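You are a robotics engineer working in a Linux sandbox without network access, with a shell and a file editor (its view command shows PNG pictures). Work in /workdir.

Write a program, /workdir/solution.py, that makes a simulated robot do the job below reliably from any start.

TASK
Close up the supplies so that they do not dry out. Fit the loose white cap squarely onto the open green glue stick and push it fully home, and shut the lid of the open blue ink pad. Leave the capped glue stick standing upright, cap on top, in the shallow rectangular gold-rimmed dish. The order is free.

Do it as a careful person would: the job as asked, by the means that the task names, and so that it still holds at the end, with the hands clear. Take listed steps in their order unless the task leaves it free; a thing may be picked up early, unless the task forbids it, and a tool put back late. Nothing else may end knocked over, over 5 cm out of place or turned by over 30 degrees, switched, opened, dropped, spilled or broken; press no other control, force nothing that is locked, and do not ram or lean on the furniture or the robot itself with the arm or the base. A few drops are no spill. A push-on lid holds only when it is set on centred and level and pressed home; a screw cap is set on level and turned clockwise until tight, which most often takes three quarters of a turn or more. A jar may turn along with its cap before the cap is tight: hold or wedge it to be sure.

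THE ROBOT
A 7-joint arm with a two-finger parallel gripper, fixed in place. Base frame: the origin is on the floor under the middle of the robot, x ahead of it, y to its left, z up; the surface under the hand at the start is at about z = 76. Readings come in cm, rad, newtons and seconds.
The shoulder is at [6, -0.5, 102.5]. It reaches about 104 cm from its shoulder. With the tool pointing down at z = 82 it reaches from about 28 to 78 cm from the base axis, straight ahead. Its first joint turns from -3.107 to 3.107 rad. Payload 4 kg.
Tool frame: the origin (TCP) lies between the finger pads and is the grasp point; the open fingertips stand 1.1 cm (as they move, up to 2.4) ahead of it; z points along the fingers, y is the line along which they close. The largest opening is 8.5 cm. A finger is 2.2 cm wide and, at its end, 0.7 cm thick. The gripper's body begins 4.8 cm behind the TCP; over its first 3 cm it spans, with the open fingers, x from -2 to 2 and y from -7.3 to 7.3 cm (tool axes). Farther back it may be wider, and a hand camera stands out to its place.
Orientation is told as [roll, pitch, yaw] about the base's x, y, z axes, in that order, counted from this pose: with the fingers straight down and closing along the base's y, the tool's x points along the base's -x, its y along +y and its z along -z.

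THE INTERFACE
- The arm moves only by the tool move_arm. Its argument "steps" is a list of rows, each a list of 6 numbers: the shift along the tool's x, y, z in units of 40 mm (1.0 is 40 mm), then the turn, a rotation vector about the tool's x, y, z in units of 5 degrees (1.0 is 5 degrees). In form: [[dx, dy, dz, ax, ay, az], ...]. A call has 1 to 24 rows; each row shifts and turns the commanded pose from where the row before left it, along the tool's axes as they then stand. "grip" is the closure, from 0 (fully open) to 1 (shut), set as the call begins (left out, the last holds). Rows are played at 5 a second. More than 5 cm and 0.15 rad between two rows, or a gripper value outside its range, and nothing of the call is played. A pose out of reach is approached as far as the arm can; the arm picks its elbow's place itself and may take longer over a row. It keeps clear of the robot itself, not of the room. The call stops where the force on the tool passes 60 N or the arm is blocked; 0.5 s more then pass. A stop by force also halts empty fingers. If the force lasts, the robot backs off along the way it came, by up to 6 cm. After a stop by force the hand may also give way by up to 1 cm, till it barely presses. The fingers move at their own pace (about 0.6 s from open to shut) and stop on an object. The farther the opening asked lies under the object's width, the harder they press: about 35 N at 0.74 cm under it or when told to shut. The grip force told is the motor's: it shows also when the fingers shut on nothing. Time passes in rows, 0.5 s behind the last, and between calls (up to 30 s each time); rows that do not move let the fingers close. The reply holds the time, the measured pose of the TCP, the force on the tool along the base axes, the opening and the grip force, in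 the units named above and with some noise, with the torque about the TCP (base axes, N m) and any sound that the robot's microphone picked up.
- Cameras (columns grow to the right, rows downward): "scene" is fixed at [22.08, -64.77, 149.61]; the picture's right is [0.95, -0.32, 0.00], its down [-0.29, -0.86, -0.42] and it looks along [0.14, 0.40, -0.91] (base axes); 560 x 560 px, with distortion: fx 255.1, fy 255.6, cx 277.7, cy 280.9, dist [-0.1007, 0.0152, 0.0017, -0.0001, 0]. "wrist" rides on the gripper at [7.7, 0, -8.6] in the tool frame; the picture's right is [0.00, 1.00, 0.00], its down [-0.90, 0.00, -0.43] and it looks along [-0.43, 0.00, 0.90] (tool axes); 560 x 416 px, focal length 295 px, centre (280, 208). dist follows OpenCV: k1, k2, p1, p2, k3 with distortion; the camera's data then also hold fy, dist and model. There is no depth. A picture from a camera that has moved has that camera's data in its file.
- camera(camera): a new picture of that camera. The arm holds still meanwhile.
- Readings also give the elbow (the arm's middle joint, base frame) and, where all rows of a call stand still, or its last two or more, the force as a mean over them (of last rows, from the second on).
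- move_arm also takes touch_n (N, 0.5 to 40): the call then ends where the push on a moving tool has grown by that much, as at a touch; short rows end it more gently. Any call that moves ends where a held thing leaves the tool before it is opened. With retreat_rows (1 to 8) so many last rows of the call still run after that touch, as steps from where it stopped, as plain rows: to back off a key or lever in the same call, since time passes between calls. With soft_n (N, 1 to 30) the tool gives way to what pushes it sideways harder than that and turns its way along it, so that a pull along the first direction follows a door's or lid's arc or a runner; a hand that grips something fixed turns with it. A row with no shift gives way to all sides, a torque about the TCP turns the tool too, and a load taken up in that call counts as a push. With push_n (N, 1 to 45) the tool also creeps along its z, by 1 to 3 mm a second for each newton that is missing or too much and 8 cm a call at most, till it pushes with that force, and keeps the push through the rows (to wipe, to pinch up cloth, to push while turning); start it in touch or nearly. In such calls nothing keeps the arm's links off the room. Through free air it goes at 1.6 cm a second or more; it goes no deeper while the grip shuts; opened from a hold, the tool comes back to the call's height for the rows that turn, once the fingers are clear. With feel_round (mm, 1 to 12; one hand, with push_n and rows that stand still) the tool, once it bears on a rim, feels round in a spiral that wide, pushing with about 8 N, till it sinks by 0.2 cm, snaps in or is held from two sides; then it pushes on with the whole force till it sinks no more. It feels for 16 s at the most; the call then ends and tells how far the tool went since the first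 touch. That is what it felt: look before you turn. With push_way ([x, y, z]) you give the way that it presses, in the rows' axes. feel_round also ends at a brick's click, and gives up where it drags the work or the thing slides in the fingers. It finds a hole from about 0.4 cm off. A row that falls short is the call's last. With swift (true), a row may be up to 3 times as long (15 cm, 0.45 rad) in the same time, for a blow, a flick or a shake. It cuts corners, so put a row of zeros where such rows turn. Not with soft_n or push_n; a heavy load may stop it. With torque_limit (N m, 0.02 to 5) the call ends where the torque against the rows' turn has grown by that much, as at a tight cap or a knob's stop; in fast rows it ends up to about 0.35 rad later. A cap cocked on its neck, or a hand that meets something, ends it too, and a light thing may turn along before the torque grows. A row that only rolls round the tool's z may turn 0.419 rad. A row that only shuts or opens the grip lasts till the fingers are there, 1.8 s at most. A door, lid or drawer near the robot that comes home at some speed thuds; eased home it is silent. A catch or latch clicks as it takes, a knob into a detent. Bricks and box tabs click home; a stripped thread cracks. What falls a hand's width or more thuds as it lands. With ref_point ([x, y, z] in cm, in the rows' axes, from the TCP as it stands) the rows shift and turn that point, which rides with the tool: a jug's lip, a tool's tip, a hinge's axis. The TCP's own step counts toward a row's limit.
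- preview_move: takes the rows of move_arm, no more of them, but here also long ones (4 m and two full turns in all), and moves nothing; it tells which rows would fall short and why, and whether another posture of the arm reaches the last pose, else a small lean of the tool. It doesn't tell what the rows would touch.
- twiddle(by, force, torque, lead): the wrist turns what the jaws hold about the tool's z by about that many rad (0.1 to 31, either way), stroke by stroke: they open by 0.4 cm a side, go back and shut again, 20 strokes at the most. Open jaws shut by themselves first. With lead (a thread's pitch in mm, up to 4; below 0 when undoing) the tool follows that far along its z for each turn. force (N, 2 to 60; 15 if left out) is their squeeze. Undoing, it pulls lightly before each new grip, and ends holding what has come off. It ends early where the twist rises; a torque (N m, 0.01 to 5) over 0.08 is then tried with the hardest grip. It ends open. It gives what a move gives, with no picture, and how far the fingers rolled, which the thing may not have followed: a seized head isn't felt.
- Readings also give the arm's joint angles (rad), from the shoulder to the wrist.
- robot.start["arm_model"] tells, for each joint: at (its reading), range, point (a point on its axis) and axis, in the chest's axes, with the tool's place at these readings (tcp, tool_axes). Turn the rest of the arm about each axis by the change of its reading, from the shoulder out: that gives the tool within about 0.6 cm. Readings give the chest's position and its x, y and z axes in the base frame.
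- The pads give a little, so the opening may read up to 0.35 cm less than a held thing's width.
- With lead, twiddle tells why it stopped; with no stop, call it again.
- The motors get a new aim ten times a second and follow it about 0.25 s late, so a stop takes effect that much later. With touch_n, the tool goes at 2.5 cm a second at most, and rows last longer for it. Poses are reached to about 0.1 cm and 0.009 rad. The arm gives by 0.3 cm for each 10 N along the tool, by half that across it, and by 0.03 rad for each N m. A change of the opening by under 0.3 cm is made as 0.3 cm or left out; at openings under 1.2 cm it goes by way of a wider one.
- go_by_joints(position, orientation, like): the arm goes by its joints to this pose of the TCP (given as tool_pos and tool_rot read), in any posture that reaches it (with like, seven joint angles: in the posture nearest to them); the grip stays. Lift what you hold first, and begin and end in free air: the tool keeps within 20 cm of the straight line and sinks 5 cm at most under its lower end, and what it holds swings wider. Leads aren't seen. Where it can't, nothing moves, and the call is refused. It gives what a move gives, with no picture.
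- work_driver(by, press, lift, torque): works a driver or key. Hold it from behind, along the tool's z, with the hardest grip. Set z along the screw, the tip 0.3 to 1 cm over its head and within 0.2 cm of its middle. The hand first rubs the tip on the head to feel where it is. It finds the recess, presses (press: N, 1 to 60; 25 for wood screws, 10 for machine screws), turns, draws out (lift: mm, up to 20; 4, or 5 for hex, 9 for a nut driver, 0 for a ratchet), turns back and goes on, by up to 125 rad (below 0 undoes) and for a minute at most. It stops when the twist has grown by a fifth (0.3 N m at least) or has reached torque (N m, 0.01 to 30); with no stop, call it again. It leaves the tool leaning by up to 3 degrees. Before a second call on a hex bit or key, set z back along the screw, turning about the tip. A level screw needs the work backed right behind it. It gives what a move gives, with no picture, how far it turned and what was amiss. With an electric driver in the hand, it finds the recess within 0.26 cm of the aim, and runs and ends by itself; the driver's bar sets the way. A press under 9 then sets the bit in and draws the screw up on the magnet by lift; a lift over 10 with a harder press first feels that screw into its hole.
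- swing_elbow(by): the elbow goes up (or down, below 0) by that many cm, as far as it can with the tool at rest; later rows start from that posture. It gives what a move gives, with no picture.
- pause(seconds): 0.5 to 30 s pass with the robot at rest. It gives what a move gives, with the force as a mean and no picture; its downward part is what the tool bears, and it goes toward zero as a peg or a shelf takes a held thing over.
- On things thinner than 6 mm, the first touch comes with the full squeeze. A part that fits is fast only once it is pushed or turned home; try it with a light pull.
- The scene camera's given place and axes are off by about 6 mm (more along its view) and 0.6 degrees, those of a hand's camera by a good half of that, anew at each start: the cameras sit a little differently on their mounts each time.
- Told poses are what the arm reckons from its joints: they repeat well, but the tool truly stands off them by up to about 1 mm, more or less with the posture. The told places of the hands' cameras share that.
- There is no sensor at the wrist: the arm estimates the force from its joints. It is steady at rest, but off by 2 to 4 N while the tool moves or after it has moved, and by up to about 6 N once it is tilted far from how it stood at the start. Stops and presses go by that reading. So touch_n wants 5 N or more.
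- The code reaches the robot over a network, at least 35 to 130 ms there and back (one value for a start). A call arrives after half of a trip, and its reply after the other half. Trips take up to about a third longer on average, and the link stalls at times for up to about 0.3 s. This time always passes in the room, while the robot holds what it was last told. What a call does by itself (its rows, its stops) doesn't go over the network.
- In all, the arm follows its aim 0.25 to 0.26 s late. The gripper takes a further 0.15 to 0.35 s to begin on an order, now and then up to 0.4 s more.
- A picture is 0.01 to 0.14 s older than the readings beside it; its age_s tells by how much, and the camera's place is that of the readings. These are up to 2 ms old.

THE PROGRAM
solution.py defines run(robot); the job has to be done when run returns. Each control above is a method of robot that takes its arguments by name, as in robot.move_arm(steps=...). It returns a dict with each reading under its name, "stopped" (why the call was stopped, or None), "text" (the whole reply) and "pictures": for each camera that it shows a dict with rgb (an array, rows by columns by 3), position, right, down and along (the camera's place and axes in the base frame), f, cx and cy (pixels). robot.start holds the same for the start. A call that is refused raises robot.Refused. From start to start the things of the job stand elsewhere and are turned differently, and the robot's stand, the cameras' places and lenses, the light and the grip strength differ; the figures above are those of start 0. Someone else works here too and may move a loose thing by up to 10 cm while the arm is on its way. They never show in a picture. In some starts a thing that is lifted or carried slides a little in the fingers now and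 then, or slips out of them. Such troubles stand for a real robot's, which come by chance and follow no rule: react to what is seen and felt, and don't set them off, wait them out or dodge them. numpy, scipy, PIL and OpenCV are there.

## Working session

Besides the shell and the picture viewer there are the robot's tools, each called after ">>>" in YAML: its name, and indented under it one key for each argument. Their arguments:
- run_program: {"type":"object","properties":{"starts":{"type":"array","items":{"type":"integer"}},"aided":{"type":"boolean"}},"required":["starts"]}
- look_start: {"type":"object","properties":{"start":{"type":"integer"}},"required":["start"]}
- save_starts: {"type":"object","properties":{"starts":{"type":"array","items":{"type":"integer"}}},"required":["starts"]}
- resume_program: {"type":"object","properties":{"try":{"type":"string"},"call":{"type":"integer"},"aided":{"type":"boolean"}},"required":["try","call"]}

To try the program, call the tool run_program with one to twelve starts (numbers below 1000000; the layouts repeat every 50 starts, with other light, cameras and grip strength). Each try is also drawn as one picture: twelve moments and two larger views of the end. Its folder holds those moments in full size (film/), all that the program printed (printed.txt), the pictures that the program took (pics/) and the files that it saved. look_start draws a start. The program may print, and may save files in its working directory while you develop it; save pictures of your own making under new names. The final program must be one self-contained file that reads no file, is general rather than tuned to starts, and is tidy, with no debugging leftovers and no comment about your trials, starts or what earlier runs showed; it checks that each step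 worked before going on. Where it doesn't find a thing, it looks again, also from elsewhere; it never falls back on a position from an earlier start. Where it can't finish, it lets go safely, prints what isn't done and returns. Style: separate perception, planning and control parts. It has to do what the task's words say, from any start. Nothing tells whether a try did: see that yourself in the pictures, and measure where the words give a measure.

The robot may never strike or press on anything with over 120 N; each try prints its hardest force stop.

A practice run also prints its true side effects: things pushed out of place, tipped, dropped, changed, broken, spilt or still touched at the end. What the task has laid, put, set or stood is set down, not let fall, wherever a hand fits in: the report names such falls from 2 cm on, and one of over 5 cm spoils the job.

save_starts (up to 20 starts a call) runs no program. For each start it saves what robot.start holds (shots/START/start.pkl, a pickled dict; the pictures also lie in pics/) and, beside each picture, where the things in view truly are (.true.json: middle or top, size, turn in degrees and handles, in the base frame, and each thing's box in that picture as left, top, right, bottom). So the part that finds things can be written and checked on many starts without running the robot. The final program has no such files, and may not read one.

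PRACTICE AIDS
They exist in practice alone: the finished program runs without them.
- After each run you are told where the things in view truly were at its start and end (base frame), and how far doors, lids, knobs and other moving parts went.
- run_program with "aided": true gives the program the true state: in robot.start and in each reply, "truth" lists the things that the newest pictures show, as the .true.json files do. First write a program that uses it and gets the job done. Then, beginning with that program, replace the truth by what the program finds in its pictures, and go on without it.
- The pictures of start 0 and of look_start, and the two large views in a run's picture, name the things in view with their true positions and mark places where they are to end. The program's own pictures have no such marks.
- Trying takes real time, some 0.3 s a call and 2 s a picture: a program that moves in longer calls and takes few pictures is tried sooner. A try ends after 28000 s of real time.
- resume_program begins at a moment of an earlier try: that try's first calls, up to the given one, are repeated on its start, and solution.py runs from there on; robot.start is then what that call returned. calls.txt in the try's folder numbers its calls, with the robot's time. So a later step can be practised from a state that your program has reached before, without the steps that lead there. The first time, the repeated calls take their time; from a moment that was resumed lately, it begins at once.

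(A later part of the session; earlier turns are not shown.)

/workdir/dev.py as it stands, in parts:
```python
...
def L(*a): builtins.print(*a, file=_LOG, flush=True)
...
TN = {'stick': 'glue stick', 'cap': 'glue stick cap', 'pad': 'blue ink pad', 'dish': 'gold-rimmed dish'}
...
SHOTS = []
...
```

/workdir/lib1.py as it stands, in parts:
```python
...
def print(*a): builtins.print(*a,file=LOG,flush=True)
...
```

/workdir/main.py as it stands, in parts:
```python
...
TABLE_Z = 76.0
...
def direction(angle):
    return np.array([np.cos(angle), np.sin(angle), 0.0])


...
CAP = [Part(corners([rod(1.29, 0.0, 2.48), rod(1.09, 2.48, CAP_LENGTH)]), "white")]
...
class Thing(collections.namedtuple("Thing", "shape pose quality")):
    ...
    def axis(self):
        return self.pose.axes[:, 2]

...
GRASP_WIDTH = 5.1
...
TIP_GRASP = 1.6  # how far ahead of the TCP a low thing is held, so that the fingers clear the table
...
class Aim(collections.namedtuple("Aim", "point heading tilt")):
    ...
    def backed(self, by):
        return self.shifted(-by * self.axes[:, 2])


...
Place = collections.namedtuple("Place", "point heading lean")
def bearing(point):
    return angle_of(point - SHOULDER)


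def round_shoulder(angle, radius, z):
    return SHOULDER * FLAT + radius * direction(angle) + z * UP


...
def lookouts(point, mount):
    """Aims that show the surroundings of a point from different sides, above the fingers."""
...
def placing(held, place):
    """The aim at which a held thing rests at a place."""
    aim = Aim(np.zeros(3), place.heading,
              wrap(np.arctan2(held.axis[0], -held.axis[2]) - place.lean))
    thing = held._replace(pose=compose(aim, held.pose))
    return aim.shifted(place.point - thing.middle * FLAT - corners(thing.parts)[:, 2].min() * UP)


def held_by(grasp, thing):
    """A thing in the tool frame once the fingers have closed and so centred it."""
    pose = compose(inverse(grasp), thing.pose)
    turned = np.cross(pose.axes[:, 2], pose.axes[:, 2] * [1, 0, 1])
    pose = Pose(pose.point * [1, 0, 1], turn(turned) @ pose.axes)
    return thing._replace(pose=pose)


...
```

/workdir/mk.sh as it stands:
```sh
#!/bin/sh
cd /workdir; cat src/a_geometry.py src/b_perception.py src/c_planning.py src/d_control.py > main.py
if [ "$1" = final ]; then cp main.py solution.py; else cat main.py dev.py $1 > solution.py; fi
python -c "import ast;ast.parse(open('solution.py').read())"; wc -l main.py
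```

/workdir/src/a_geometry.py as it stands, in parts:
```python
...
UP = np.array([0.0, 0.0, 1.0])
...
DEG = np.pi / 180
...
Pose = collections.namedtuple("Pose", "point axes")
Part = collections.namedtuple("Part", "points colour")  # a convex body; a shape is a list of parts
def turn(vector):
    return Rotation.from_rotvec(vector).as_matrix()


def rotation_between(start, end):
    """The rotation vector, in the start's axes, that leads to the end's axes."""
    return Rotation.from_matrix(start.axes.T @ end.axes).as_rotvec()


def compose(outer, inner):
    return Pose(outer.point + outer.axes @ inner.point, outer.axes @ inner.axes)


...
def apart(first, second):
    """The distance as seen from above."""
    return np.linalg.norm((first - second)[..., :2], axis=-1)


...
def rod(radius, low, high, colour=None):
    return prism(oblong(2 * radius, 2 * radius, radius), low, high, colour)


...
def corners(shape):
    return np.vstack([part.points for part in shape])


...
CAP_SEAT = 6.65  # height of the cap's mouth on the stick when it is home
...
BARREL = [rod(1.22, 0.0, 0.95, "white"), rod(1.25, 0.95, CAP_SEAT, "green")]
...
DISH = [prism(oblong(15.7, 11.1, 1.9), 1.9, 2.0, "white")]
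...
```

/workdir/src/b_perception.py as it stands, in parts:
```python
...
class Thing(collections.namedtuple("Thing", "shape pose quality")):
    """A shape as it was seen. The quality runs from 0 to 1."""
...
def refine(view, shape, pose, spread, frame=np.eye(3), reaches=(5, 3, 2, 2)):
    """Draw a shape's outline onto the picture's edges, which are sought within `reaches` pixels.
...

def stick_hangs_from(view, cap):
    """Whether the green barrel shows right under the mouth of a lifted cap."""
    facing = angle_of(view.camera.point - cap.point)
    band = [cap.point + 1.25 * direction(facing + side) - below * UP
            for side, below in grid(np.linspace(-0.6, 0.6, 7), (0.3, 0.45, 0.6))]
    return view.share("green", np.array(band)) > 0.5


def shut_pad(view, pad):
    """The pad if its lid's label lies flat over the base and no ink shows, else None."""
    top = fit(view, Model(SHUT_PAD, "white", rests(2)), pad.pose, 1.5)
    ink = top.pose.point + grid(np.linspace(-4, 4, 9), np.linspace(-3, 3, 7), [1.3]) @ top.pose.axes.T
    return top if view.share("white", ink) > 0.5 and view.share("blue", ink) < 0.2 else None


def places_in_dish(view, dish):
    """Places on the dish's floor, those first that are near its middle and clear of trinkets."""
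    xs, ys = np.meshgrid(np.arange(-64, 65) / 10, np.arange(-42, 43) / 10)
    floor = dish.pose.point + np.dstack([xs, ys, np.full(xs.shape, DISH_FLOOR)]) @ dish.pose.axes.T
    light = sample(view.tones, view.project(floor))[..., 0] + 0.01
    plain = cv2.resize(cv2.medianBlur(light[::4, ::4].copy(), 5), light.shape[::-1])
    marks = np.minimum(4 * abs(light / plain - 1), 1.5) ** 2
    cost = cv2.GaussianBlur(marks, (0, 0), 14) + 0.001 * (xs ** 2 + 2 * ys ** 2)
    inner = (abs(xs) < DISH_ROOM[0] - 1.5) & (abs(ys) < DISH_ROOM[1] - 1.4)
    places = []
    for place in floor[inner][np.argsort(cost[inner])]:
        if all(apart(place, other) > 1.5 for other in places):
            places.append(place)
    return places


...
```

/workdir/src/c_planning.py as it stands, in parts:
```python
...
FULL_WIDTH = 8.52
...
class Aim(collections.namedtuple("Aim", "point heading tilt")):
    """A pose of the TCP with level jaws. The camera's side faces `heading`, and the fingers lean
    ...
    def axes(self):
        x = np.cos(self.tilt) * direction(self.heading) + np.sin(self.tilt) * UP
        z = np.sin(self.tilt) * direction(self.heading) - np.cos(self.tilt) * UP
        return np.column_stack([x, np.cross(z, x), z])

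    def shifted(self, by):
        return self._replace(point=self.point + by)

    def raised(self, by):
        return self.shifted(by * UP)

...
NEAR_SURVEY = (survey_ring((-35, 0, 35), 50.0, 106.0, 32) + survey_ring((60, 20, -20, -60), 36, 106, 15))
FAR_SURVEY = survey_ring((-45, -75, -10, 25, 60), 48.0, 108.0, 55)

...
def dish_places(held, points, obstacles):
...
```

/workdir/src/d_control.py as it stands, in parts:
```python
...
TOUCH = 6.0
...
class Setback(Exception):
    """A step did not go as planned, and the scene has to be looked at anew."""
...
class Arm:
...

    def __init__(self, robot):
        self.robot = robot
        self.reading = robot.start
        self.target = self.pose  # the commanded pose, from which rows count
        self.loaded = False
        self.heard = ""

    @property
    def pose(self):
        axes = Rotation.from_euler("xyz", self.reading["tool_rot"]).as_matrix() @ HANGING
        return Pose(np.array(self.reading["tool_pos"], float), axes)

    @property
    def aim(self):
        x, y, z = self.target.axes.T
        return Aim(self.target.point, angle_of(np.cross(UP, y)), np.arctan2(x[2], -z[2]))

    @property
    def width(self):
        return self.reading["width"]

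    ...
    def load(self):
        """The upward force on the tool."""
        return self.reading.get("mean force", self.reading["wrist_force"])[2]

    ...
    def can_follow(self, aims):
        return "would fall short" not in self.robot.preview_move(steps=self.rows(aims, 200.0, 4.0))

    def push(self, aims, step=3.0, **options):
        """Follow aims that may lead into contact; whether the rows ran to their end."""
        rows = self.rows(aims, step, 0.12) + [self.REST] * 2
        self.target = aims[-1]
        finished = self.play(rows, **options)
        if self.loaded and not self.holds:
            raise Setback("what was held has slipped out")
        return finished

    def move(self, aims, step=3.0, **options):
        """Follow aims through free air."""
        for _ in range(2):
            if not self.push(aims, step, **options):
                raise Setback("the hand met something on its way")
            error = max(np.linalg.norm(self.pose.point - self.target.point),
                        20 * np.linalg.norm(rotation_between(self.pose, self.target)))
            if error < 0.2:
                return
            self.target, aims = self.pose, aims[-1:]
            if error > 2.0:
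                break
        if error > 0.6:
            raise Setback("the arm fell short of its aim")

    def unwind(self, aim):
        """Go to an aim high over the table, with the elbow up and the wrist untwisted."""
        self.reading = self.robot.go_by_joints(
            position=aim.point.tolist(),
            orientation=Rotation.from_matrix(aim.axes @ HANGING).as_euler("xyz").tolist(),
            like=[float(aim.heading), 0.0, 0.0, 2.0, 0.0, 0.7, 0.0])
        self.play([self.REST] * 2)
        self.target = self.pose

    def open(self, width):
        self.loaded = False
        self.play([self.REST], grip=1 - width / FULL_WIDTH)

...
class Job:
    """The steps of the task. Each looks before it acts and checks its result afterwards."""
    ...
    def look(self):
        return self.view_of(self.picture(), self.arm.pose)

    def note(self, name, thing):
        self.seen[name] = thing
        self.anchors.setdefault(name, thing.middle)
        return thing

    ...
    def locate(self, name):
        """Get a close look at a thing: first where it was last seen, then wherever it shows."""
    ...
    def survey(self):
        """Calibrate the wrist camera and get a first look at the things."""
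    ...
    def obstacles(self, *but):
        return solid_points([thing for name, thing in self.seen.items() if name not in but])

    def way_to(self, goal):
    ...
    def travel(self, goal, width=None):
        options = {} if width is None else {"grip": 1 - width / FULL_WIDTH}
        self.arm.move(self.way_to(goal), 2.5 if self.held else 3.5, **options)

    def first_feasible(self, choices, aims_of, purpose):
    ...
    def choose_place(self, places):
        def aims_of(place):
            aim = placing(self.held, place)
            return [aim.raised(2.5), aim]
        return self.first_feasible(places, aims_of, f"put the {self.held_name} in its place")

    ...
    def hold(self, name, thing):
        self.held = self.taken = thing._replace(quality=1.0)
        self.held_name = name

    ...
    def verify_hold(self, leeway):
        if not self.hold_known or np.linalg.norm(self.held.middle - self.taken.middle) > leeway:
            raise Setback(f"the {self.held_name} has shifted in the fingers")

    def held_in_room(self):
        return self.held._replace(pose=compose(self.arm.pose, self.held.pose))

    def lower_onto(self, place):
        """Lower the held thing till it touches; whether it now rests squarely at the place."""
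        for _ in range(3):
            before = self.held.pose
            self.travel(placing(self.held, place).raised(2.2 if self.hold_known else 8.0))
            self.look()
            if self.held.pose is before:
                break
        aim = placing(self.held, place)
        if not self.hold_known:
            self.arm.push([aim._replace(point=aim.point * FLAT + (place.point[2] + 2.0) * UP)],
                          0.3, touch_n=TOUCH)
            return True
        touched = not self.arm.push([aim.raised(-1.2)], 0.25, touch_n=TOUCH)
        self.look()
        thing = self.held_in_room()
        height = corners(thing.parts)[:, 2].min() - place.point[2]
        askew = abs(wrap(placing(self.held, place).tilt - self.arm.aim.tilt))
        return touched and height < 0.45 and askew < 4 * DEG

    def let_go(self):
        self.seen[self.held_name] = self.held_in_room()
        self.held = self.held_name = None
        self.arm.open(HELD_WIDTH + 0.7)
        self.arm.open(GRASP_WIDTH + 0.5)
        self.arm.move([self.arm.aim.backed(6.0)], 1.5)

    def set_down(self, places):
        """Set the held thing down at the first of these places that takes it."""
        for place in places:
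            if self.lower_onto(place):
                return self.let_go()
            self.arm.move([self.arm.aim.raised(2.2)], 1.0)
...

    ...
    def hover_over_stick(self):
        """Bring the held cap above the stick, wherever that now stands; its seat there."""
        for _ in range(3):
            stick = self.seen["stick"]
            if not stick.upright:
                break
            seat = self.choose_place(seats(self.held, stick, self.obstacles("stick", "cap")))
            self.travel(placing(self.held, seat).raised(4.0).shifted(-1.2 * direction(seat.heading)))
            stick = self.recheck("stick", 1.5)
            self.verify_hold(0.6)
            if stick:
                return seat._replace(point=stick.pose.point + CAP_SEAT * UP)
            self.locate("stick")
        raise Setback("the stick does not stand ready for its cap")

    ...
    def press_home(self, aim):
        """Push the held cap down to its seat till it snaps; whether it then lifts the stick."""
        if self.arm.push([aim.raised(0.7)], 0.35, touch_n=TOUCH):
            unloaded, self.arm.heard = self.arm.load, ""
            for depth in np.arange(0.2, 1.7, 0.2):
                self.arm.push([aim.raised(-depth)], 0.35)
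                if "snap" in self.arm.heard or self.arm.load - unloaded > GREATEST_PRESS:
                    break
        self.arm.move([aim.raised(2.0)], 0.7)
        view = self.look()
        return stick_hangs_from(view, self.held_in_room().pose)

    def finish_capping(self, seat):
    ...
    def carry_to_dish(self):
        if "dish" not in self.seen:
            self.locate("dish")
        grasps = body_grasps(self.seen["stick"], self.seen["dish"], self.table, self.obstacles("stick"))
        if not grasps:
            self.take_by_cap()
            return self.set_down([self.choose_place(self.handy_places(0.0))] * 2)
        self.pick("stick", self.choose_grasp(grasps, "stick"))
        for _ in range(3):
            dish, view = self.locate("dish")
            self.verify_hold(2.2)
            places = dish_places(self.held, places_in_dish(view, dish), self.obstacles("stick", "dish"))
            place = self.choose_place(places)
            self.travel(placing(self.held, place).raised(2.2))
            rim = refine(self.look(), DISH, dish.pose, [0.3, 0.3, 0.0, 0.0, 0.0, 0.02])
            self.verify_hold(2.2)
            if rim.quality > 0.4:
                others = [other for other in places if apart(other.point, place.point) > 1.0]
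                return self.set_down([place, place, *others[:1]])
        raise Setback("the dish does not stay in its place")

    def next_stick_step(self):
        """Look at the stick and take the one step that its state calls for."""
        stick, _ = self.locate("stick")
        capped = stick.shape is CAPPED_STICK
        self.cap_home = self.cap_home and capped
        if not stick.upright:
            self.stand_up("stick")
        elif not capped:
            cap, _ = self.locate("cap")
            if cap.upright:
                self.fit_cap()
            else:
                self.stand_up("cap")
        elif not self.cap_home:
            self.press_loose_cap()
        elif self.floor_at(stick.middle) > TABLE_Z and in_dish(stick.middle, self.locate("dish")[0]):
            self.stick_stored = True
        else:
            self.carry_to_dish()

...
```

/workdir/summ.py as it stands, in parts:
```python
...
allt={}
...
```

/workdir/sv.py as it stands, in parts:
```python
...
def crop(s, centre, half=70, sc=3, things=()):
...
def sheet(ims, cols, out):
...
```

```bash
cd /workdir; cat > ed.py <<'EOF'
class F:
    def __init__(s,p): s.p='/workdir/src/'+p; s.s=open(s.p).read()
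    def rep(s,a,b):
        assert s.s.count(a)==1,(s.s.count(a),a); s.s=s.s.replace(a,b); return s
    def between(s,a,b,new):
        assert s.s.count(a)==1,(s.s.count(a),a); i=s.s.index(a); j=s.s.index(b,i+1); s.s=s.s[:i]+new+s.s[j:]; return s
    def __enter__(s): return s
    def __exit__(s,t,*a):
        if t is None: open(s.p,'w').write(s.s)
G,P,C,D='a_geometry.py','b_perception.py','c_planning.py','d_control.py'
EOF
python - <<'EOF'
from ed import *
with F(P) as f:
    f.between('def stick_hangs_from','def shut_pad','''def stick_hangs_from(view, cap, stood):
    """Whether the stick shows under a lifted cap rather than at the pose where it stood."""
    spread, reaches = [0.12, 0.12, 0.0, 0.0, 0.0, 0.0], (3, 2, 2)
    foot = compose(cap, Pose(-CAP_SEAT * UP, np.eye(3)))
    return (refine(view, BARREL, foot, spread, reaches=reaches).quality
            > max(0.3, refine(view, BARREL, stood, spread, reaches=reaches).quality))


''')
    f.rep('0.001 * (xs ** 2 + 2 * ys ** 2)','0.003 * (xs ** 2 + 2 * ys ** 2)')
with F(C) as f:
    f.rep('48.0, 108.0, 55)','48.0, 112.0, 45)')
with F(D) as f:
    f.between('    def move(self','    def unwind','''    def move(self, aims, step=3.0, **options):
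        """Follow aims through free air, and correct a small miss at the end."""
        for _ in range(2):
            if not self.push(aims, step, **options) or self.pressing:
                raise Setback("the hand met something on its way")
            error = max(np.linalg.norm(self.pose.point - self.target.point),
                        20 * np.linalg.norm(rotation_between(self.pose, self.target)))
            if error < 0.2:
                return
            self.target, aims = self.pose, aims[-1:]
            if error > 2.0:
                break
        if error > 0.6:
            raise Setback("the arm fell short of its aim")

''')
    f.rep('''    @property
    def holds(self):''','''    @property
    def pressing(self):
        return np.linalg.norm(self.reading["wrist_force"]) > 2 * TOUCH

    @property
    def holds(self):''')
    f.rep('''        x, y, z = self.target.axes.T
        return Aim(self.target.point,''','''        pose = self.pose if self.pressing else self.target
        x, y, z = pose.axes.T
        return Aim(pose.point,''')
    f.rep('''        options = {} if width is None else {"grip": 1 - width / FULL_WIDTH}
        self.arm.move(self.way_to(goal), 2.5 if self.held else 3.5, **options)
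''','''        """Go to a goal over the top of everything, and come down to it by feel."""
        options = {} if width is None else {"grip": 1 - width / FULL_WIDTH}
        way = self.way_to(goal)
        before = way[-2] if len(way) > 1 else self.arm.aim
        if before.point[2] - goal.point[2] < 0.5:
            self.arm.move(way, 2.5 if self.held else 3.5, **options)
        else:
            self.arm.push(way[:-1], 2.5 if self.held else 3.5, **options)
            self.arm.move([goal], 1.0, touch_n=2 * TOUCH)
''')
    f.rep('''        self.target = aims[-1]
''','''        self.target = [self.target, *aims][-1]
''')
    f.rep('''        self.arm.move([aim.raised(2.0)], 0.7)
        view = self.look()
        return stick_hangs_from(view, self.held_in_room().pose)
''','''        self.arm.move([aim.raised(2.3), aim.raised(2.3).shifted(0.7 * aim.axes[:, 1])], 0.7)
        view = self.look()
        return stick_hangs_from(view, self.held_in_room().pose, self.seen["stick"].pose)
''')
    f.rep('''            self.verify_hold(0.6)
            if stick.quality < 0.45:
                return None
''','''            self.verify_hold(0.6)
            if stick.quality < 0.45:
                return None
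            self.note("stick", stick)
''')
    f.between('''        for _ in range(3):
            dish, view = self.locate("dish")''','    def next_stick_step','''        dish, view = self.locate("dish")
        self.verify_hold(2.2)
        places = dish_places(self.held, places_in_dish(view, dish), self.obstacles("stick", "dish"))
        place = self.choose_place(places)
        others = [other for other in places if apart(other.point, place.point) > 1.0]
        self.set_down([place, place, *others[:1]])

''')
EOF
./mk.sh; cat > x.py <<'EOF'
from sv import *
ims=[]
for r,k in (('016_start40',19),('016_start49',19),('015_start3',19),('016_start10',19)):
    s=load(r)[k]; t=s['truth']['gold-rimmed dish']; P=Pose(np.array(t['centre'][:2]+[76.]),turn(t['yaw']*DEG*UP))
    v=view(s); pl=places_in_dish(v,Thing(DISH,P,1))[:3]; print([((p-P.point)@P.axes)[:2].round(1) for p in pl])
    ims.append(crop(s,P.point,80,3,[([Part(p+corners([rod(1.25,0,.01)]),None)],c) for p,c in zip(pl,((255,0,0),(0,200,0),(0,0,255)))]))
sheet(ims,2,'a.png')
EOF
OMP_NUM_THREADS=1 python x.py
```

```text
1352 main.py
[array([-0.4,  1.5]), array([-1.9,  1.7]), array([1.1, 1.6])]
[array([-0.4,  1.6]), array([1.1, 1.7]), array([-1.9,  1.8])]
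[array([-0.1,  1.3]), array([-1.6,  1.2]), array([1.4, 1.4])]
[array([-0.2,  1.5]), array([1.3, 1.6]), array([-1.7,  1.6])]
```

View /workdir/v/a.png

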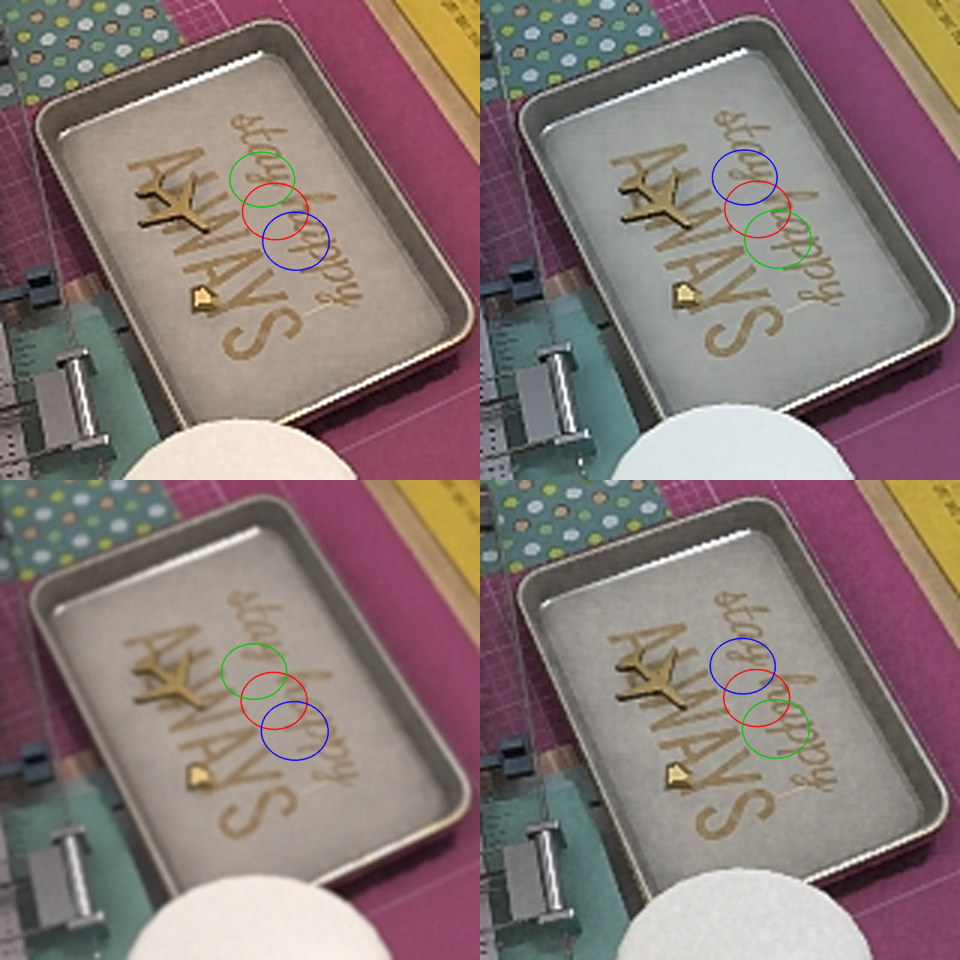

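```bash
cd /workdir; python - <<'EOF'
from ed import *
with F(D) as f:
    f.between('    def move(self','            error = max','''    def glide(self, aims, step=3.0, **options):
        """Follow aims through free air."""
        if not self.push(aims, step, **options) or self.pressing:
            raise Setback("the hand met something on its way")

    def move(self, aims, step=3.0, **options):
        """Follow aims through free air, and correct a small miss at the end."""
        for _ in range(2):
            self.glide(aims, step, **options)
''')
    f.rep('self.arm.push(way[:-1]','self.arm.glide(way[:-1]')
EOF
cat > sc_lib.py <<'EOF'

# ---- practice scenarios ----
def true_thing(job, name, shape, axis):
    t = job.robot.truth[TN[name]]; axis = np.array(axis, float)
    x = np.cross(UP, axis) if abs(axis[2]) < .5 else np.array([1., 0, 0]); R = np.column_stack([x, np.cross(axis, x), axis])
    half = 1.35 if name == 'cap' else 4.15
    return Thing(shape, Pose(np.array(t['centre']) - half * axis, R), 1.0)
def blind_pick(job, name, thing, heading, tilt, point=None):
    grasp = Aim(thing.middle if point is None else point, heading, tilt * DEG).backed(TIP_GRASP)
    job.travel(grasp.backed(8.0), GRASP_WIDTH); job.arm.move([grasp], 1.0)
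    tool = job.arm.pose; job.arm.grasp(); job.hold(name, held_by(tool, thing))
def blind_put(job, place):
    aim = placing(job.held, place); job.travel(aim.raised(2.0)); job.arm.push([aim.raised(-0.1)], 0.3, touch_n=6); job.let_go()
EOF
cat > sc_ends.py <<'EOF'
def scenario(spy):
    global _run
    job = Job(spy); job.survey(); cap, _ = job.locate('cap'); b = bearing(cap.middle); META = []
    spot = round_shoulder(b, 50.0, TABLE_Z)
    if apart(spot, job.seen['stick'].middle) < 16: L('STICK NEAR')
    def views(label, middle, ways):
        for heading, tilt in ways:
            g = Aim(middle, heading, tilt * DEG).backed(TIP_GRASP)
            if not job.arm.can_follow(job.way_to(g.backed(8.0)) + [g.backed(4.0)]): continue
            job.travel(g.backed(8.0), GRASP_WIDTH); job.look(); SHOTS[-1]['label'] = label
            job.arm.move([g.backed(4.0)]); job.look(); SHOTS[-1]['label'] = label
    views('up', cap.middle, [(b, 0), (b + 1.3, 0), (b, 35)])
    blind_pick(job, 'cap', cap, b, 60); blind_put(job, Place(spot, b, np.pi / 2))
    job.look(); c = true_thing(job, 'cap', CAP, direction(b))
    views('lying', c.middle, [(b, -26), (b + np.pi * (-1 if b > -0.2 else 1) * .98, -26), (b + 1.5, 0)])
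    c = true_thing(job, 'cap', CAP, direction(b))
    blind_pick(job, 'cap', c, b, 58, c.middle + .2 * UP); blind_put(job, Place(spot, b, np.pi))
    job.look(); c = true_thing(job, 'cap', CAP, -UP)
    views('down', c.middle, [(b, 0), (b + 1.3, 0), (b, 35), (b, 60)])
    for aim in lookouts(c.middle, job.mount)[:1]: job.travel(aim); job.look(); SHOTS[-1]['label'] = 'down'
    _run = lambda r: None
EOF
cat sc_lib.py sc_ends.py > scen.py; ./mk.sh scen.py; python summ.py 2>/dev/null | head -60 | cut -c1-110
```

```text
1356 main.py
0 tool [ 45. -11. 107.] cam [ 22. -65. 150.] G [65.4, -24.7, 80.1] C [55.9, -30.4, 77.3] piv [65.9, -40.2, 77.
1 tool [ 46.  -4. 107.] cam [  5.  65. 134.] G [33.5, 16.9, 80.1] C [61.0, 18.0, 77.3] piv [75.0, 18.2, 77.0] 
2 tool [ 42.   9. 108.] cam [ 22.  65. 134.] G [57.4, 12.3, 80.1] C [61.0, 18.0, 77.3] piv [75.0, 18.2, 77.0] 
3 tool [ 45. -11. 112.] cam [  5. -65. 134.] G [45.1, -16.5, 80.1] C [55.9, -30.4, 77.3] piv [65.9, -40.2, 77.
4 tool [ 36.  29. 111.] cam [ 22.  65. 134.] G [32.8, 2.1, 80.1] C [61.0, 18.0, 77.3] piv [75.0, 18.2, 77.0] [
5 tool [ 40. -18. 110.] cam [ 40.  65. 134.] G [40.1, 26.9, 80.1] C None piv [75.0, 18.2, 77.0] [1.0, 0.0] 110
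6 tool [ 27. -37. 106.] cam [ 40.  64. 134.] G [55.7, -20.9, 80.1] C [55.9, -30.4, 77.3] piv [65.9, -40.2, 77.
7 tool [ 33.  32. 103.] cam [ 40.  49. 134.] G [40.3, 6.4, 80.1] C [61.0, 18.0, 77.3] piv [75.0, 18.2, 77.0] [
8 tool [ 36.  25. 108.] cam [ 22.  65. 150.] G [53.1, 9.7, 80.1] C [61.0, 18.0, 77.3] piv [75.0, 18.2, 77.0] [
9 tool [ 43.  15. 104.] cam [ 40.  65. 134.] G [50.0, 35.4, 80.1] C [61.0, 18.0, 77.3] piv [75.0, 18.2, 77.0] 
10 tool [ 47.  -3. 109.] cam [ 22.  65. 150.] G [30.7, 13.8, 80.1] C [61.0, 18.0, 77.3] piv [75.0, 18.2, 77.0]
11 tool [ 46.  -0. 102.] cam [  5. -65. 150.] G [48.6, -22.9, 80.1] C [52.3, -33.9, 77.3] piv [62.4, -43.7, 77
12 tool [ 34. -25. 103.] cam [  5.  65. 150.] G [49.0, 2.4, 80.1] C None piv [75.0, 18.2, 77.0] [1.0, 0.0] 110
13 tool [ 46.  -8. 102.] cam [ 22.  65. 150.] G [59.8, 10.7, 80.1] C [61.0, 18.0, 77.3] piv [75.0, 18.2, 77.0]
14 tool [ 42.  20. 112.] cam [ 22.  65. 150.] G [43.5, 11.2, 80.1] C [61.0, 18.0, 77.3] piv [75.0, 18.2, 77.0]
15 tool [ 17. -34. 112.] cam [ 40.  65. 150.] G [47.4, -15.1, 80.1] C None piv [65.9, -40.2, 77.0] [0.71, -0.7
16 tool [ 11. -36. 110.] cam [ 40.  49. 134.] G [50.1, -11.4, 80.1] C None piv [65.9, -40.2, 77.0] [0.71, -0.7
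17 tool [ 46.   4. 104.] cam [ 22.  65. 150.] G [49.1, 25.0, 80.1] C [61.0, 18.0, 77.3] piv [75.0, 18.2, 77.0]
18 tool [ 45. -30. 103.] cam [  5.  50. 150.] G [45.7, 14.5, 80.1] C None piv [75.0, 18.2, 77.0] [1.0, 0.0] 11
19 tool [ 38.  -0. 112.] cam [ 40.  65. 134.] G [32.4, 10.8, 80.1] C None piv [75.0, 18.2, 77.0] [1.0, 0.0] 11
20 tool [ 40. -22. 109.] cam [  5. -65. 150.] G [48.9, -35.5, 80.1] C [55.9, -30.4, 77.3] piv [65.9, -40.2, 77
21 tool [ 43. -12. 106.] cam [ 22. -65. 150.] G [59.0, -44.7, 80.1] C [55.9, -37.5, 77.3] piv [65.9, -47.2, 77
22 tool [ 46.  -1. 102.] cam [ 22.  50. 134.] G [43.9, 17.1, 80.1] C [61.0, 18.0, 77.3] piv [75.0, 18.2, 77.0]
23 tool [ 43. -16. 112.] cam [  5. -65. 134.] G [46.0, -11.5, 80.1] C [55.9, -30.4, 77.3] piv [65.9, -40.2, 77
24 tool [ 43. -17. 112.] cam [  5. -65. 134.] G [44.0, -19.9, 80.1] C [55.9, -30.4, 77.3] piv [65.9, -40.2, 77
25 tool [ 44. -12. 109.] cam [ 22.  64. 134.] G [55.1, 17.4, 80.1] C None piv [75.0, 18.2, 77.0] [1.0, 0.0] 11
26 tool [ 44.  16. 104.] cam [  5.  50. 134.] G [48.3, 31.0, 80.1] C [61.0, 18.0, 77.3] piv [75.0, 18.2, 77.0]
27 tool [ 45.  -8. 112.] cam [  5.  65. 150.] G [53.4, 25.9, 80.1] C None piv [75.0, 18.2, 77.0] [1.0, 0.0] 11
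28 tool [ 45.   7. 109.] cam [ 22.  65. 134.] G [50.1, 24.0, 80.1] C [61.0, 18.0, 77.3] piv [75.0, 18.2, 77.0]
29 tool [ 47.  -5. 103.] cam [ 22. -65. 150.] G [49.6, -13.9, 80.1] C [55.9, -30.4, 77.3] piv [65.9, -40.2, 77
30 tool [ 44. -13. 112.] cam [  5.  65. 150.] G [39.1, 8.8, 80.1] C None piv [75.0, 18.2, 77.0] [1.0, 0.0] 110
31 tool [ 34.  31. 107.] cam [ 40.  65. 150.] G [40.5, 13.6, 80.1] C [61.0, 18.0, 77.3] piv [75.0, 18.2, 77.0]
32 tool [ 45. -30. 107.] cam [  5.  50. 150.] G [58.9, 4.3, 80.1] C None piv [75.0, 18.2, 77.0] [1.0, 0.0] 110
33 tool [ 43. -16. 110.] cam [  5.  50. 150.] G [42.7, 8.7, 80.1] C None piv [75.0, 18.2, 77.0] [1.0, 0.0] 110
34 tool [ 44. -12. 108.] cam [ 40.  65. 134.] G [33.7, 19.3, 80.1] C None piv [75.0, 18.2, 77.0] [1.0, 0.0] 11
35 tool [ 41. -21. 112.] cam [  5. -50. 150.] G [37.1, -24.9, 80.1] C [55.9, -30.4, 77.3] piv [65.9, -40.2, 77
36 tool [ 45.  -9. 113.] cam [  5. -65. 134.] G [51.3, -12.7, 80.1] C [55.9, -30.4, 77.3] piv [65.9, -40.2, 77
37 tool [ 10. -45. 102.] cam [ 40.  50. 150.] G [35.6, -27.6, 80.1] C None piv [65.9, -40.2, 77.0] [0.71, -0.7
38 tool [ 46.   3. 105.] cam [  5. -65. 150.] G [34.5, -32.2, 80.1] C [55.9, -30.4, 77.3] piv [65.9, -40.2, 77
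39 tool [ 44.  12. 110.] cam [ 22.  65. 150.] G [34.6, 5.1, 80.1] C [61.0, 18.0, 77.3] piv [75.0, 18.2, 77.0] 
40 tool [ 33. -32. 102.] cam [  5. -50. 134.] G [28.5, -26.1, 80.1] C [55.9, -30.4, 77.3] piv [65.9, -40.2, 77
41 tool [ 39. -24. 111.] cam [ 40.  64. 134.] G [72.3, -29.2, 80.1] C [55.9, -30.4, 77.3] piv [65.9, -40.2, 77
42 tool [ 49.  -4. 105.] cam [  5. -50. 134.] G [55.8, -20.9, 80.1] C [55.9, -30.4, 77.3] piv [65.9, -40.2, 77
43 tool [ 38.  25. 113.] cam [  5.  50. 134.] G [44.2, 28.7, 80.1] C [61.0, 18.0, 77.3] piv [75.0, 18.2, 77.0]
44 tool [ 49. -24. 104.] cam [ 22.  50. 150.] G [36.7, 0.9, 80.1] C None piv [75.0, 18.2, 77.0] [1.0, 0.0] 110
45 tool [ 42.  34. 106.] cam [ 40.  65. 150.] G [50.8, 30.0, 80.1] C [61.0, 18.0, 77.3] piv [75.0, 18.2, 77.0]
46 tool [ 42. -18. 108.] cam [ 22.  50. 134.] G [45.4, 3.7, 80.1] C None piv [75.0, 18.2, 77.0] [1.0, 0.0] 110
47 tool [ 46.   4. 104.] cam [  5. -50. 134.] G [63.4, -15.8, 80.1] C [55.9, -30.4, 77.3] piv [65.9, -40.2, 77
48 tool [ 48.  24. 109.] cam [  5.  65. 134.] G [40.2, 22.5, 80.1] C [61.0, 18.0, 77.3] piv [75.0, 18.2, 77.0]
49 tool [  9. -45. 102.] cam [ 40. -65. 134.] G [61.8, -26.0, 80.1] C None piv [65.9, -40.2, 77.0] [0.71, -0.7
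```

```bash
cd /workdir; sed -i "s/job.survey(); cap, _/job.survey(); job.shut_lid(); cap, _/" sc_ends.py; cat sc_lib.py sc_ends.py > scen.py; ./mk.sh scen.py
```

```text
1356 main.py
```

>>> run_program:
  starts: [47,9,116,144]
  aided: true

```text
start 47: the program crashed; ended at 139 s after 68 calls; force stops 0; side effects: none; picture: runs/017_start47/film.png
truly, at the start (base frame, cm): glue stick middle [63.4, -15.8, 80.1], turned -17.0 degrees; blue ink pad lid middle [64.6, -41.5, 80.5], turned to 110.1 degrees (shut 0.0, open 150.0); gold-rimmed dish middle [35.2, -85.9, 77.1], turned 135.0 degrees; glue stick cap middle [55.9, -30.4, 77.3], turned 135.0 degrees
truly, at the end (base frame, cm): glue stick middle [63.4, -15.8, 80.1], turned -17.0 degrees; blue ink pad lid middle [68.8, -37.4, 77.6], turned to -0.0 degrees (shut 0.0, open 150.0); gold-rimmed dish middle [35.2, -85.9, 77.1], turned 135.0 degrees; glue stick cap middle [48.6, -25.9, 77.3], turned 62.0 degrees; white chipboard tag middle [26.9, -35.4, 76.1], turned 126.0 degrees; brown chipboard tag middle [33.9, -42.4, 76.1], turned 142.0 degrees; red marker middle [48.8, -44.4, 76.8], turned 121.0 degrees; red marker cap middle [44.2, -47.0, 76.8], turned 121.0 degrees; blue ink pad middle [68.7, -37.5, 76.7], turned 135.0 degrees; memories stamp middle [19.1, -44.5, 77.5], turned 130.0 degrees; crepe glue eraser middle [12.7, -33.9, 76.5], turned 147.0 degrees; hello stamp middle [26.2, -51.6, 77.5], turned 139.0 degrees; gold button middle [51.8, -55.8, 76.8], turned 169.0 degrees; gold button middle [52.0, -57.0, 77.1], turned -72.0 degrees; gold button middle [51.1, -57.6, 76.8], turned -157.0 degrees; gold button middle [52.7, -57.7, 77.4], turned -38.0 degrees
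truly, parts that move: blue ink pad lid turns from 0 (shut) to 150 (open) degrees: 110.1 at the start, -0 to 110.1 on the way, -0 at the end; red ink pad lid turns from 0 (shut) to 150 (open) degrees: -0 at the start, -0 to -0 on the way, -0 at the end
Traceback (most recent call last):
  File "solution.py", line 1410, in run
    if 'scenario' in globals(): scenario(spy)
                                ~~~~~~~~^^^^^
  File "solution.py", line 1444, in scenario
    blind_pick(job, 'cap', c, b, 58, c.middle + .2 * UP); blind_put(job, Place(spot, b, np.pi))
    ~~~~~~~~~~^^^^^^^^^^^^^^^^^^^^^^^^^^^^^^^^^^^^^^^^^^
  File "solution.py", line 1424, in blind_pick
    job.travel(grasp.backed(8.0), GRASP_WIDTH); job.arm.move([grasp], 1.0)
    ~~~~~~~~~~^^^^^^^^^^^^^^^^^^^^^^^^^^^^^^^^
  File "solution.py", line 1065, in travel
    self.arm.move([goal], 1.0, touch_n=2 * TOUCH)
    ~~~~~~~~~~~~~^^^^^^^^^^^^^^^^^^^^^^^^^^^^^^^^
  File "solution.py", line 908, in move
    raise Setback("the arm fell short of its aim")
<run_path>.Setback: the arm fell short of its aim

start 9: the program crashed; ended at 118 s after 48 calls; force stops 0; side effects: none; picture: runs/017_start9/film.png
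truly, at the start (base frame, cm): glue stick middle [50.0, 35.4, 80.1], turned -122.0 degrees; blue ink pad lid middle [75.0, 16.3, 80.5], turned to 110.1 degrees (shut 0.0, open 150.0); gold-rimmed dish middle [85.7, -35.9, 77.1], turned 180.0 degrees; glue stick cap middle [61.0, 18.0, 77.3], turned 180.0 degrees; white chipboard tag middle [44.0, -6.0, 76.1], turned 171.0 degrees; brown chipboard tag middle [54.0, -6.0, 76.1], turned -173.0 degrees; red marker middle [65.9, 3.1, 76.8], turned 166.0 degrees; red marker cap middle [64.5, -2.0, 76.8], turned 166.0 degrees; crepe glue eraser middle [33.0, -15.0, 76.5], turned -168.0 degrees; memories stamp middle [45.0, -18.0, 77.5], turned 175.0 degrees; blue ink pad middle [75.0, 22.0, 76.7], turned 180.0 degrees; hello stamp middle [55.0, -18.0, 77.5], turned -176.0 degrees
truly, at the end (base frame, cm): glue stick middle [50.0, 35.4, 80.1], turned -122.0 degrees; blue ink pad lid middle [75.1, 22.1, 77.6], turned to -0.0 degrees (shut 0.0, open 150.0); gold-rimmed dish middle [85.7, -35.9, 77.1], turned 180.0 degrees; glue stick cap middle [61.0, 18.0, 77.3], turned 180.0 degrees; red marker middle [65.9, 3.1, 76.8], turned 166.0 degrees; red marker cap middle [64.5, -2.0, 76.8], turned 166.0 degrees; brown chipboard tag middle [54.0, -6.0, 76.1], turned -173.0 degrees; blue ink pad middle [75.1, 22.0, 76.7], turned 180.0 degrees; clear charm box middle [77.2, -6.5, 77.6], turned 168.0 degrees; hello stamp middle [55.0, -18.0, 77.5], turned -176.0 degrees; memories stamp middle [45.0, -18.0, 77.5], turned 175.0 degrees; pencil middle [66.0, -18.0, 76.4], turned -92.0 degrees; trimmer rail middle [85.8, -9.3, 77.8], turned to -0.0 degrees (shut 0.0, open 100.0); black offcut middle [81.9, -15.6, 76.6], its own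 corners [[84.7, -10.7, 76.4], [76.4, -14.5, 76.3], [79.1, -20.5, 76.5], [87.4, -16.8, 76.5]], 100% lying open
truly, parts that move: blue ink pad lid turns from 0 (shut) to 150 (open) degrees: 110.1 at the start, -0 to 110.1 on the way, -0 at the end; red ink pad lid turns from 0 (shut) to 150 (open) degrees: -0 at the start, -0 to -0 on the way, -0 at the end; spray cleaner trigger turns from 0 (shut) to 20 (open) degrees: -0 at the start, -0 to -0 on the way, -0 at the end; daylight lamp switch rocker turns from -7 (shut) to 7 (open) degrees: 7 at the start, 7 to 7 on the way, 7 at the end; top left embellishment cabinet drawer slides from 0 (shut) to 125 (open) mm: 0 at the start, 0 to 0 on the way, 0 at the end; middle left embellishment cabinet drawer slides from 0 (shut) to 125 (open) mm: 0 at the start, 0 to 0 on the way, 0 at the end; bottom left embellishment cabinet drawer slides from 0 (shut) to 125 (open) mm: 0 at the start, 0 to 0 on the way, 0 at the end; top middle embellishment cabinet drawer slides from 0 (shut) to 125 (open) mm: 0 at the start, 0 to 0 on the way, 0 at the end
Traceback (most recent call last):
  File "solution.py", line 1410, in run
    if 'scenario' in globals(): scenario(spy)
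                                ~~~~~~~~^^^^^
  File "solution.py", line 1440, in scenario
    blind_pick(job, 'cap', cap, b, 60); blind_put(job, Place(spot, b, np.pi / 2))
    ~~~~~~~~~~^^^^^^^^^^^^^^^^^^^^^^^^
  File "solution.py", line 1424, in blind_pick
    job.travel(grasp.backed(8.0), GRASP_WIDTH); job.arm.move([grasp], 1.0)
    ~~~~~~~~~~^^^^^^^^^^^^^^^^^^^^^^^^^^^^^^^^
  File "solution.py", line 1065, in travel
    self.arm.move([goal], 1.0, touch_n=2 * TOUCH)
    ~~~~~~~~~~~~~^^^^^^^^^^^^^^^^^^^^^^^^^^^^^^^^
  File "solution.py", line 908, in move
    raise Setback("the arm fell short of its aim")
<run_path>.Setback: the arm fell short of its aim

start 116: the program crashed; ended at 147 s after 67 calls; force stops 0; side effects: none; picture: runs/017_start116/film.png
truly, at the start (base frame, cm): glue stick middle [50.1, -11.4, 80.1], turned -121.0 degrees; blue ink pad lid middle [64.6, -41.5, 80.5], turned to 110.1 degrees (shut 0.0, open 150.0); gold-rimmed dish middle [35.2, -85.9, 77.1], turned 135.0 degrees; white chipboard tag middle [26.9, -35.4, 76.1], turned 126.0 degrees; brown chipboard tag middle [33.9, -42.4, 76.1], turned 142.0 degrees; memories stamp middle [19.1, -44.5, 77.5], turned 130.0 degrees; red marker cap middle [44.2, -47.0, 76.8], turned 121.0 degrees; hello stamp middle [26.2, -51.6, 77.5], turned 139.0 degrees; crepe glue eraser middle [12.7, -33.9, 76.5], turned 147.0 degrees; red marker middle [48.8, -44.4, 76.8], turned 121.0 degrees; glue stick cap middle [55.9, -30.4, 77.3], turned 135.0 degrees; pencil middle [33.9, -59.4, 76.4], turned -137.0 degrees; gold button middle [46.8, -59.0, 76.8], turned -106.0 degrees; red ink pad lid middle [6.5, -48.7, 77.6], turned to -0.0 degrees (shut 0.0, open 150.0); gold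 button middle [51.8, -55.8, 76.8], turned 169.0 degrees; gold button middle [52.0, -57.0, 77.1], turned -72.0 degrees
truly, at the end (base frame, cm): glue stick middle [50.1, -11.4, 80.1], turned -121.0 degrees; blue ink pad lid middle [68.8, -37.4, 77.6], turned to -0.0 degrees (shut 0.0, open 150.0); gold-rimmed dish middle [35.2, -85.9, 77.1], turned 135.0 degrees; glue stick cap middle [48.6, -26.0, 77.3], turned 61.0 degrees; white chipboard tag middle [26.9, -35.4, 76.1], turned 126.0 degrees; brown chipboard tag middle [33.9, -42.4, 76.1], turned 142.0 degrees; red marker middle [48.8, -44.4, 76.8], turned 121.0 degrees; red marker cap middle [44.2, -47.0, 76.8], turned 121.0 degrees; blue ink pad middle [68.7, -37.5, 76.7], turned 135.0 degrees; memories stamp middle [19.1, -44.5, 77.5], turned 130.0 degrees; crepe glue eraser middle [12.7, -33.9, 76.5], turned 147.0 degrees; hello stamp middle [26.2, -51.6, 77.5], turned 139.0 degrees; gold button middle [51.8, -55.8, 76.8], turned 169.0 degrees; gold button middle [52.0, -57.0, 77.1], turned -72.0 degrees; gold button middle [51.1, -57.6, 76.8], turned -157.0 degrees; gold button middle [52.7, -57.7, 77.4], turned -38.0 degrees
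truly, parts that move: blue ink pad lid turns from 0 (shut) to 150 (open) degrees: 110.1 at the start, -0 to 110.1 on the way, -0 at the end; red ink pad lid turns from 0 (shut) to 150 (open) degrees: -0 at the start, -0 to -0 on the way, -0 at the end
Traceback (most recent call last):
  File "solution.py", line 1410, in run
    if 'scenario' in globals(): scenario(spy)
                                ~~~~~~~~^^^^^
  File "solution.py", line 1444, in scenario
    blind_pick(job, 'cap', c, b, 58, c.middle + .2 * UP); blind_put(job, Place(spot, b, np.pi))
    ~~~~~~~~~~^^^^^^^^^^^^^^^^^^^^^^^^^^^^^^^^^^^^^^^^^^
  File "solution.py", line 1424, in blind_pick
    job.travel(grasp.backed(8.0), GRASP_WIDTH); job.arm.move([grasp], 1.0)
    ~~~~~~~~~~^^^^^^^^^^^^^^^^^^^^^^^^^^^^^^^^
  File "solution.py", line 1065, in travel
    self.arm.move([goal], 1.0, touch_n=2 * TOUCH)
    ~~~~~~~~~~~~~^^^^^^^^^^^^^^^^^^^^^^^^^^^^^^^^
  File "solution.py", line 908, in move
    raise Setback("the arm fell short of its aim")
<run_path>.Setback: the arm fell short of its aim

start 144: the program crashed; ended at 107 s after 42 calls; force stops 0; side effects: none; picture: runs/017_start144/film.png
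truly, at the start (base frame, cm): glue stick middle [36.7, 0.9, 80.1], turned -30.0 degrees; blue ink pad lid middle [75.0, 16.3, 80.5], turned to 110.1 degrees (shut 0.0, open 150.0); gold-rimmed dish middle [85.7, -35.9, 77.1], turned 180.0 degrees; white chipboard tag middle [44.0, -6.0, 76.1], turned 171.0 degrees; brown chipboard tag middle [54.0, -6.0, 76.1], turned -173.0 degrees; memories stamp middle [45.0, -18.0, 77.5], turned 175.0 degrees; red marker cap middle [64.5, -2.0, 76.8], turned 166.0 degrees; red marker middle [65.9, 3.1, 76.8], turned 166.0 degrees; hello stamp middle [55.0, -18.0, 77.5], turned -176.0 degrees; glue stick cap middle [61.0, 18.0, 77.3], turned 180.0 degrees; crepe glue eraser middle [33.0, -15.0, 76.5], turned -168.0 degrees; pencil middle [66.0, -18.0, 76.4], turned -92.0 degrees; gold button middle [76.1, -2.8, 76.8], turned -146.0 degrees; gold button middle [74.8, -8.7, 76.8], turned -61.0 degrees; gold button middle [77.1, -3.5, 77.1], turned -27.0 degrees; gold button middle [76.9, -4.7, 76.8], turned -112.0 degrees
truly, at the end (base frame, cm): glue stick middle [36.7, 0.9, 80.1], turned -30.0 degrees; blue ink pad lid middle [75.1, 22.1, 77.6], turned to -0.0 degrees (shut 0.0, open 150.0); gold-rimmed dish middle [85.7, -35.9, 77.1], turned 180.0 degrees; red ink pad lid middle [39.0, -29.9, 77.6], turned to -0.0 degrees (shut 0.0, open 150.0); crepe glue eraser middle [33.0, -15.0, 76.5], turned -168.0 degrees; red ink pad middle [39.0, -30.0, 76.7], turned 180.0 degrees; memories stamp middle [45.0, -18.0, 77.5], turned 175.0 degrees; white chipboard tag middle [44.0, -6.0, 76.1], turned 171.0 degrees; hello stamp middle [55.0, -18.0, 77.5], turned -176.0 degrees; spray cleaner middle [32.0, -53.0, 89.5], turned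 20.0 degrees; brown chipboard tag middle [54.0, -6.0, 76.1], turned -173.0 degrees; spray cleaner trigger middle [28.5, -54.3, 98.5], turned to -0.0 degrees (shut 0.0, open 20.0); felt wiping block middle [45.0, -54.0, 77.4], turned -172.0 degrees; bottom left embellishment cabinet drawer middle [12.6, -53.9, 93.0], slid to 0.0 (shut 0.0, open 12.5); middle left embellishment cabinet drawer middle [12.6, -53.9, 100.8], slid to 0.0 (shut 0.0, open 12.5); pencil middle [66.0, -18.0, 76.4], turned -92.0 degrees
truly, parts that move: blue ink pad lid turns from 0 (shut) to 150 (open) degrees: 110.1 at the start, -0 to 110.1 on the way, -0 at the end; red ink pad lid turns from 0 (shut) to 150 (open) degrees: -0 at the start, -0 to -0 on the way, -0 at the end; spray cleaner trigger turns from 0 (shut) to 20 (open) degrees: -0 at the start, -0 to -0 on the way, -0 at the end; daylight lamp switch rocker turns from -7 (shut) to 7 (open) degrees: 7 at the start, 7 to 7 on the way, 7 at the end; top left embellishment cabinet drawer slides from 0 (shut) to 125 (open) mm: 0 at the start, 0 to 0 on the way, 0 at the end; middle left embellishment cabinet drawer slides from 0 (shut) to 125 (open) mm: 0 at the start, 0 to 0 on the way, 0 at the end; bottom left embellishment cabinet drawer slides from 0 (shut) to 125 (open) mm: 0 at the start, 0 to 0 on the way, 0 at the end; middle middle embellishment cabinet drawer slides from 0 (shut) to 125 (open) mm: 0 at the start, 0 to 0 on the way, 0 at the end
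Traceback (most recent call last):
  File "solution.py", line 1410, in run
    if 'scenario' in globals(): scenario(spy)
                                ~~~~~~~~^^^^^
  File "solution.py", line 1440, in scenario
    blind_pick(job, 'cap', cap, b, 60); blind_put(job, Place(spot, b, np.pi / 2))
    ~~~~~~~~~~^^^^^^^^^^^^^^^^^^^^^^^^
  File "solution.py", line 1424, in blind_pick
    job.travel(grasp.backed(8.0), GRASP_WIDTH); job.arm.move([grasp], 1.0)
    ~~~~~~~~~~^^^^^^^^^^^^^^^^^^^^^^^^^^^^^^^^
  File "solution.py", line 1065, in travel
    self.arm.move([goal], 1.0, touch_n=2 * TOUCH)
    ~~~~~~~~~~~~~^^^^^^^^^^^^^^^^^^^^^^^^^^^^^^^^
  File "solution.py", line 908, in move
    raise Setback("the arm fell short of its aim")
<run_path>.Setback: the arm fell short of its aim
```

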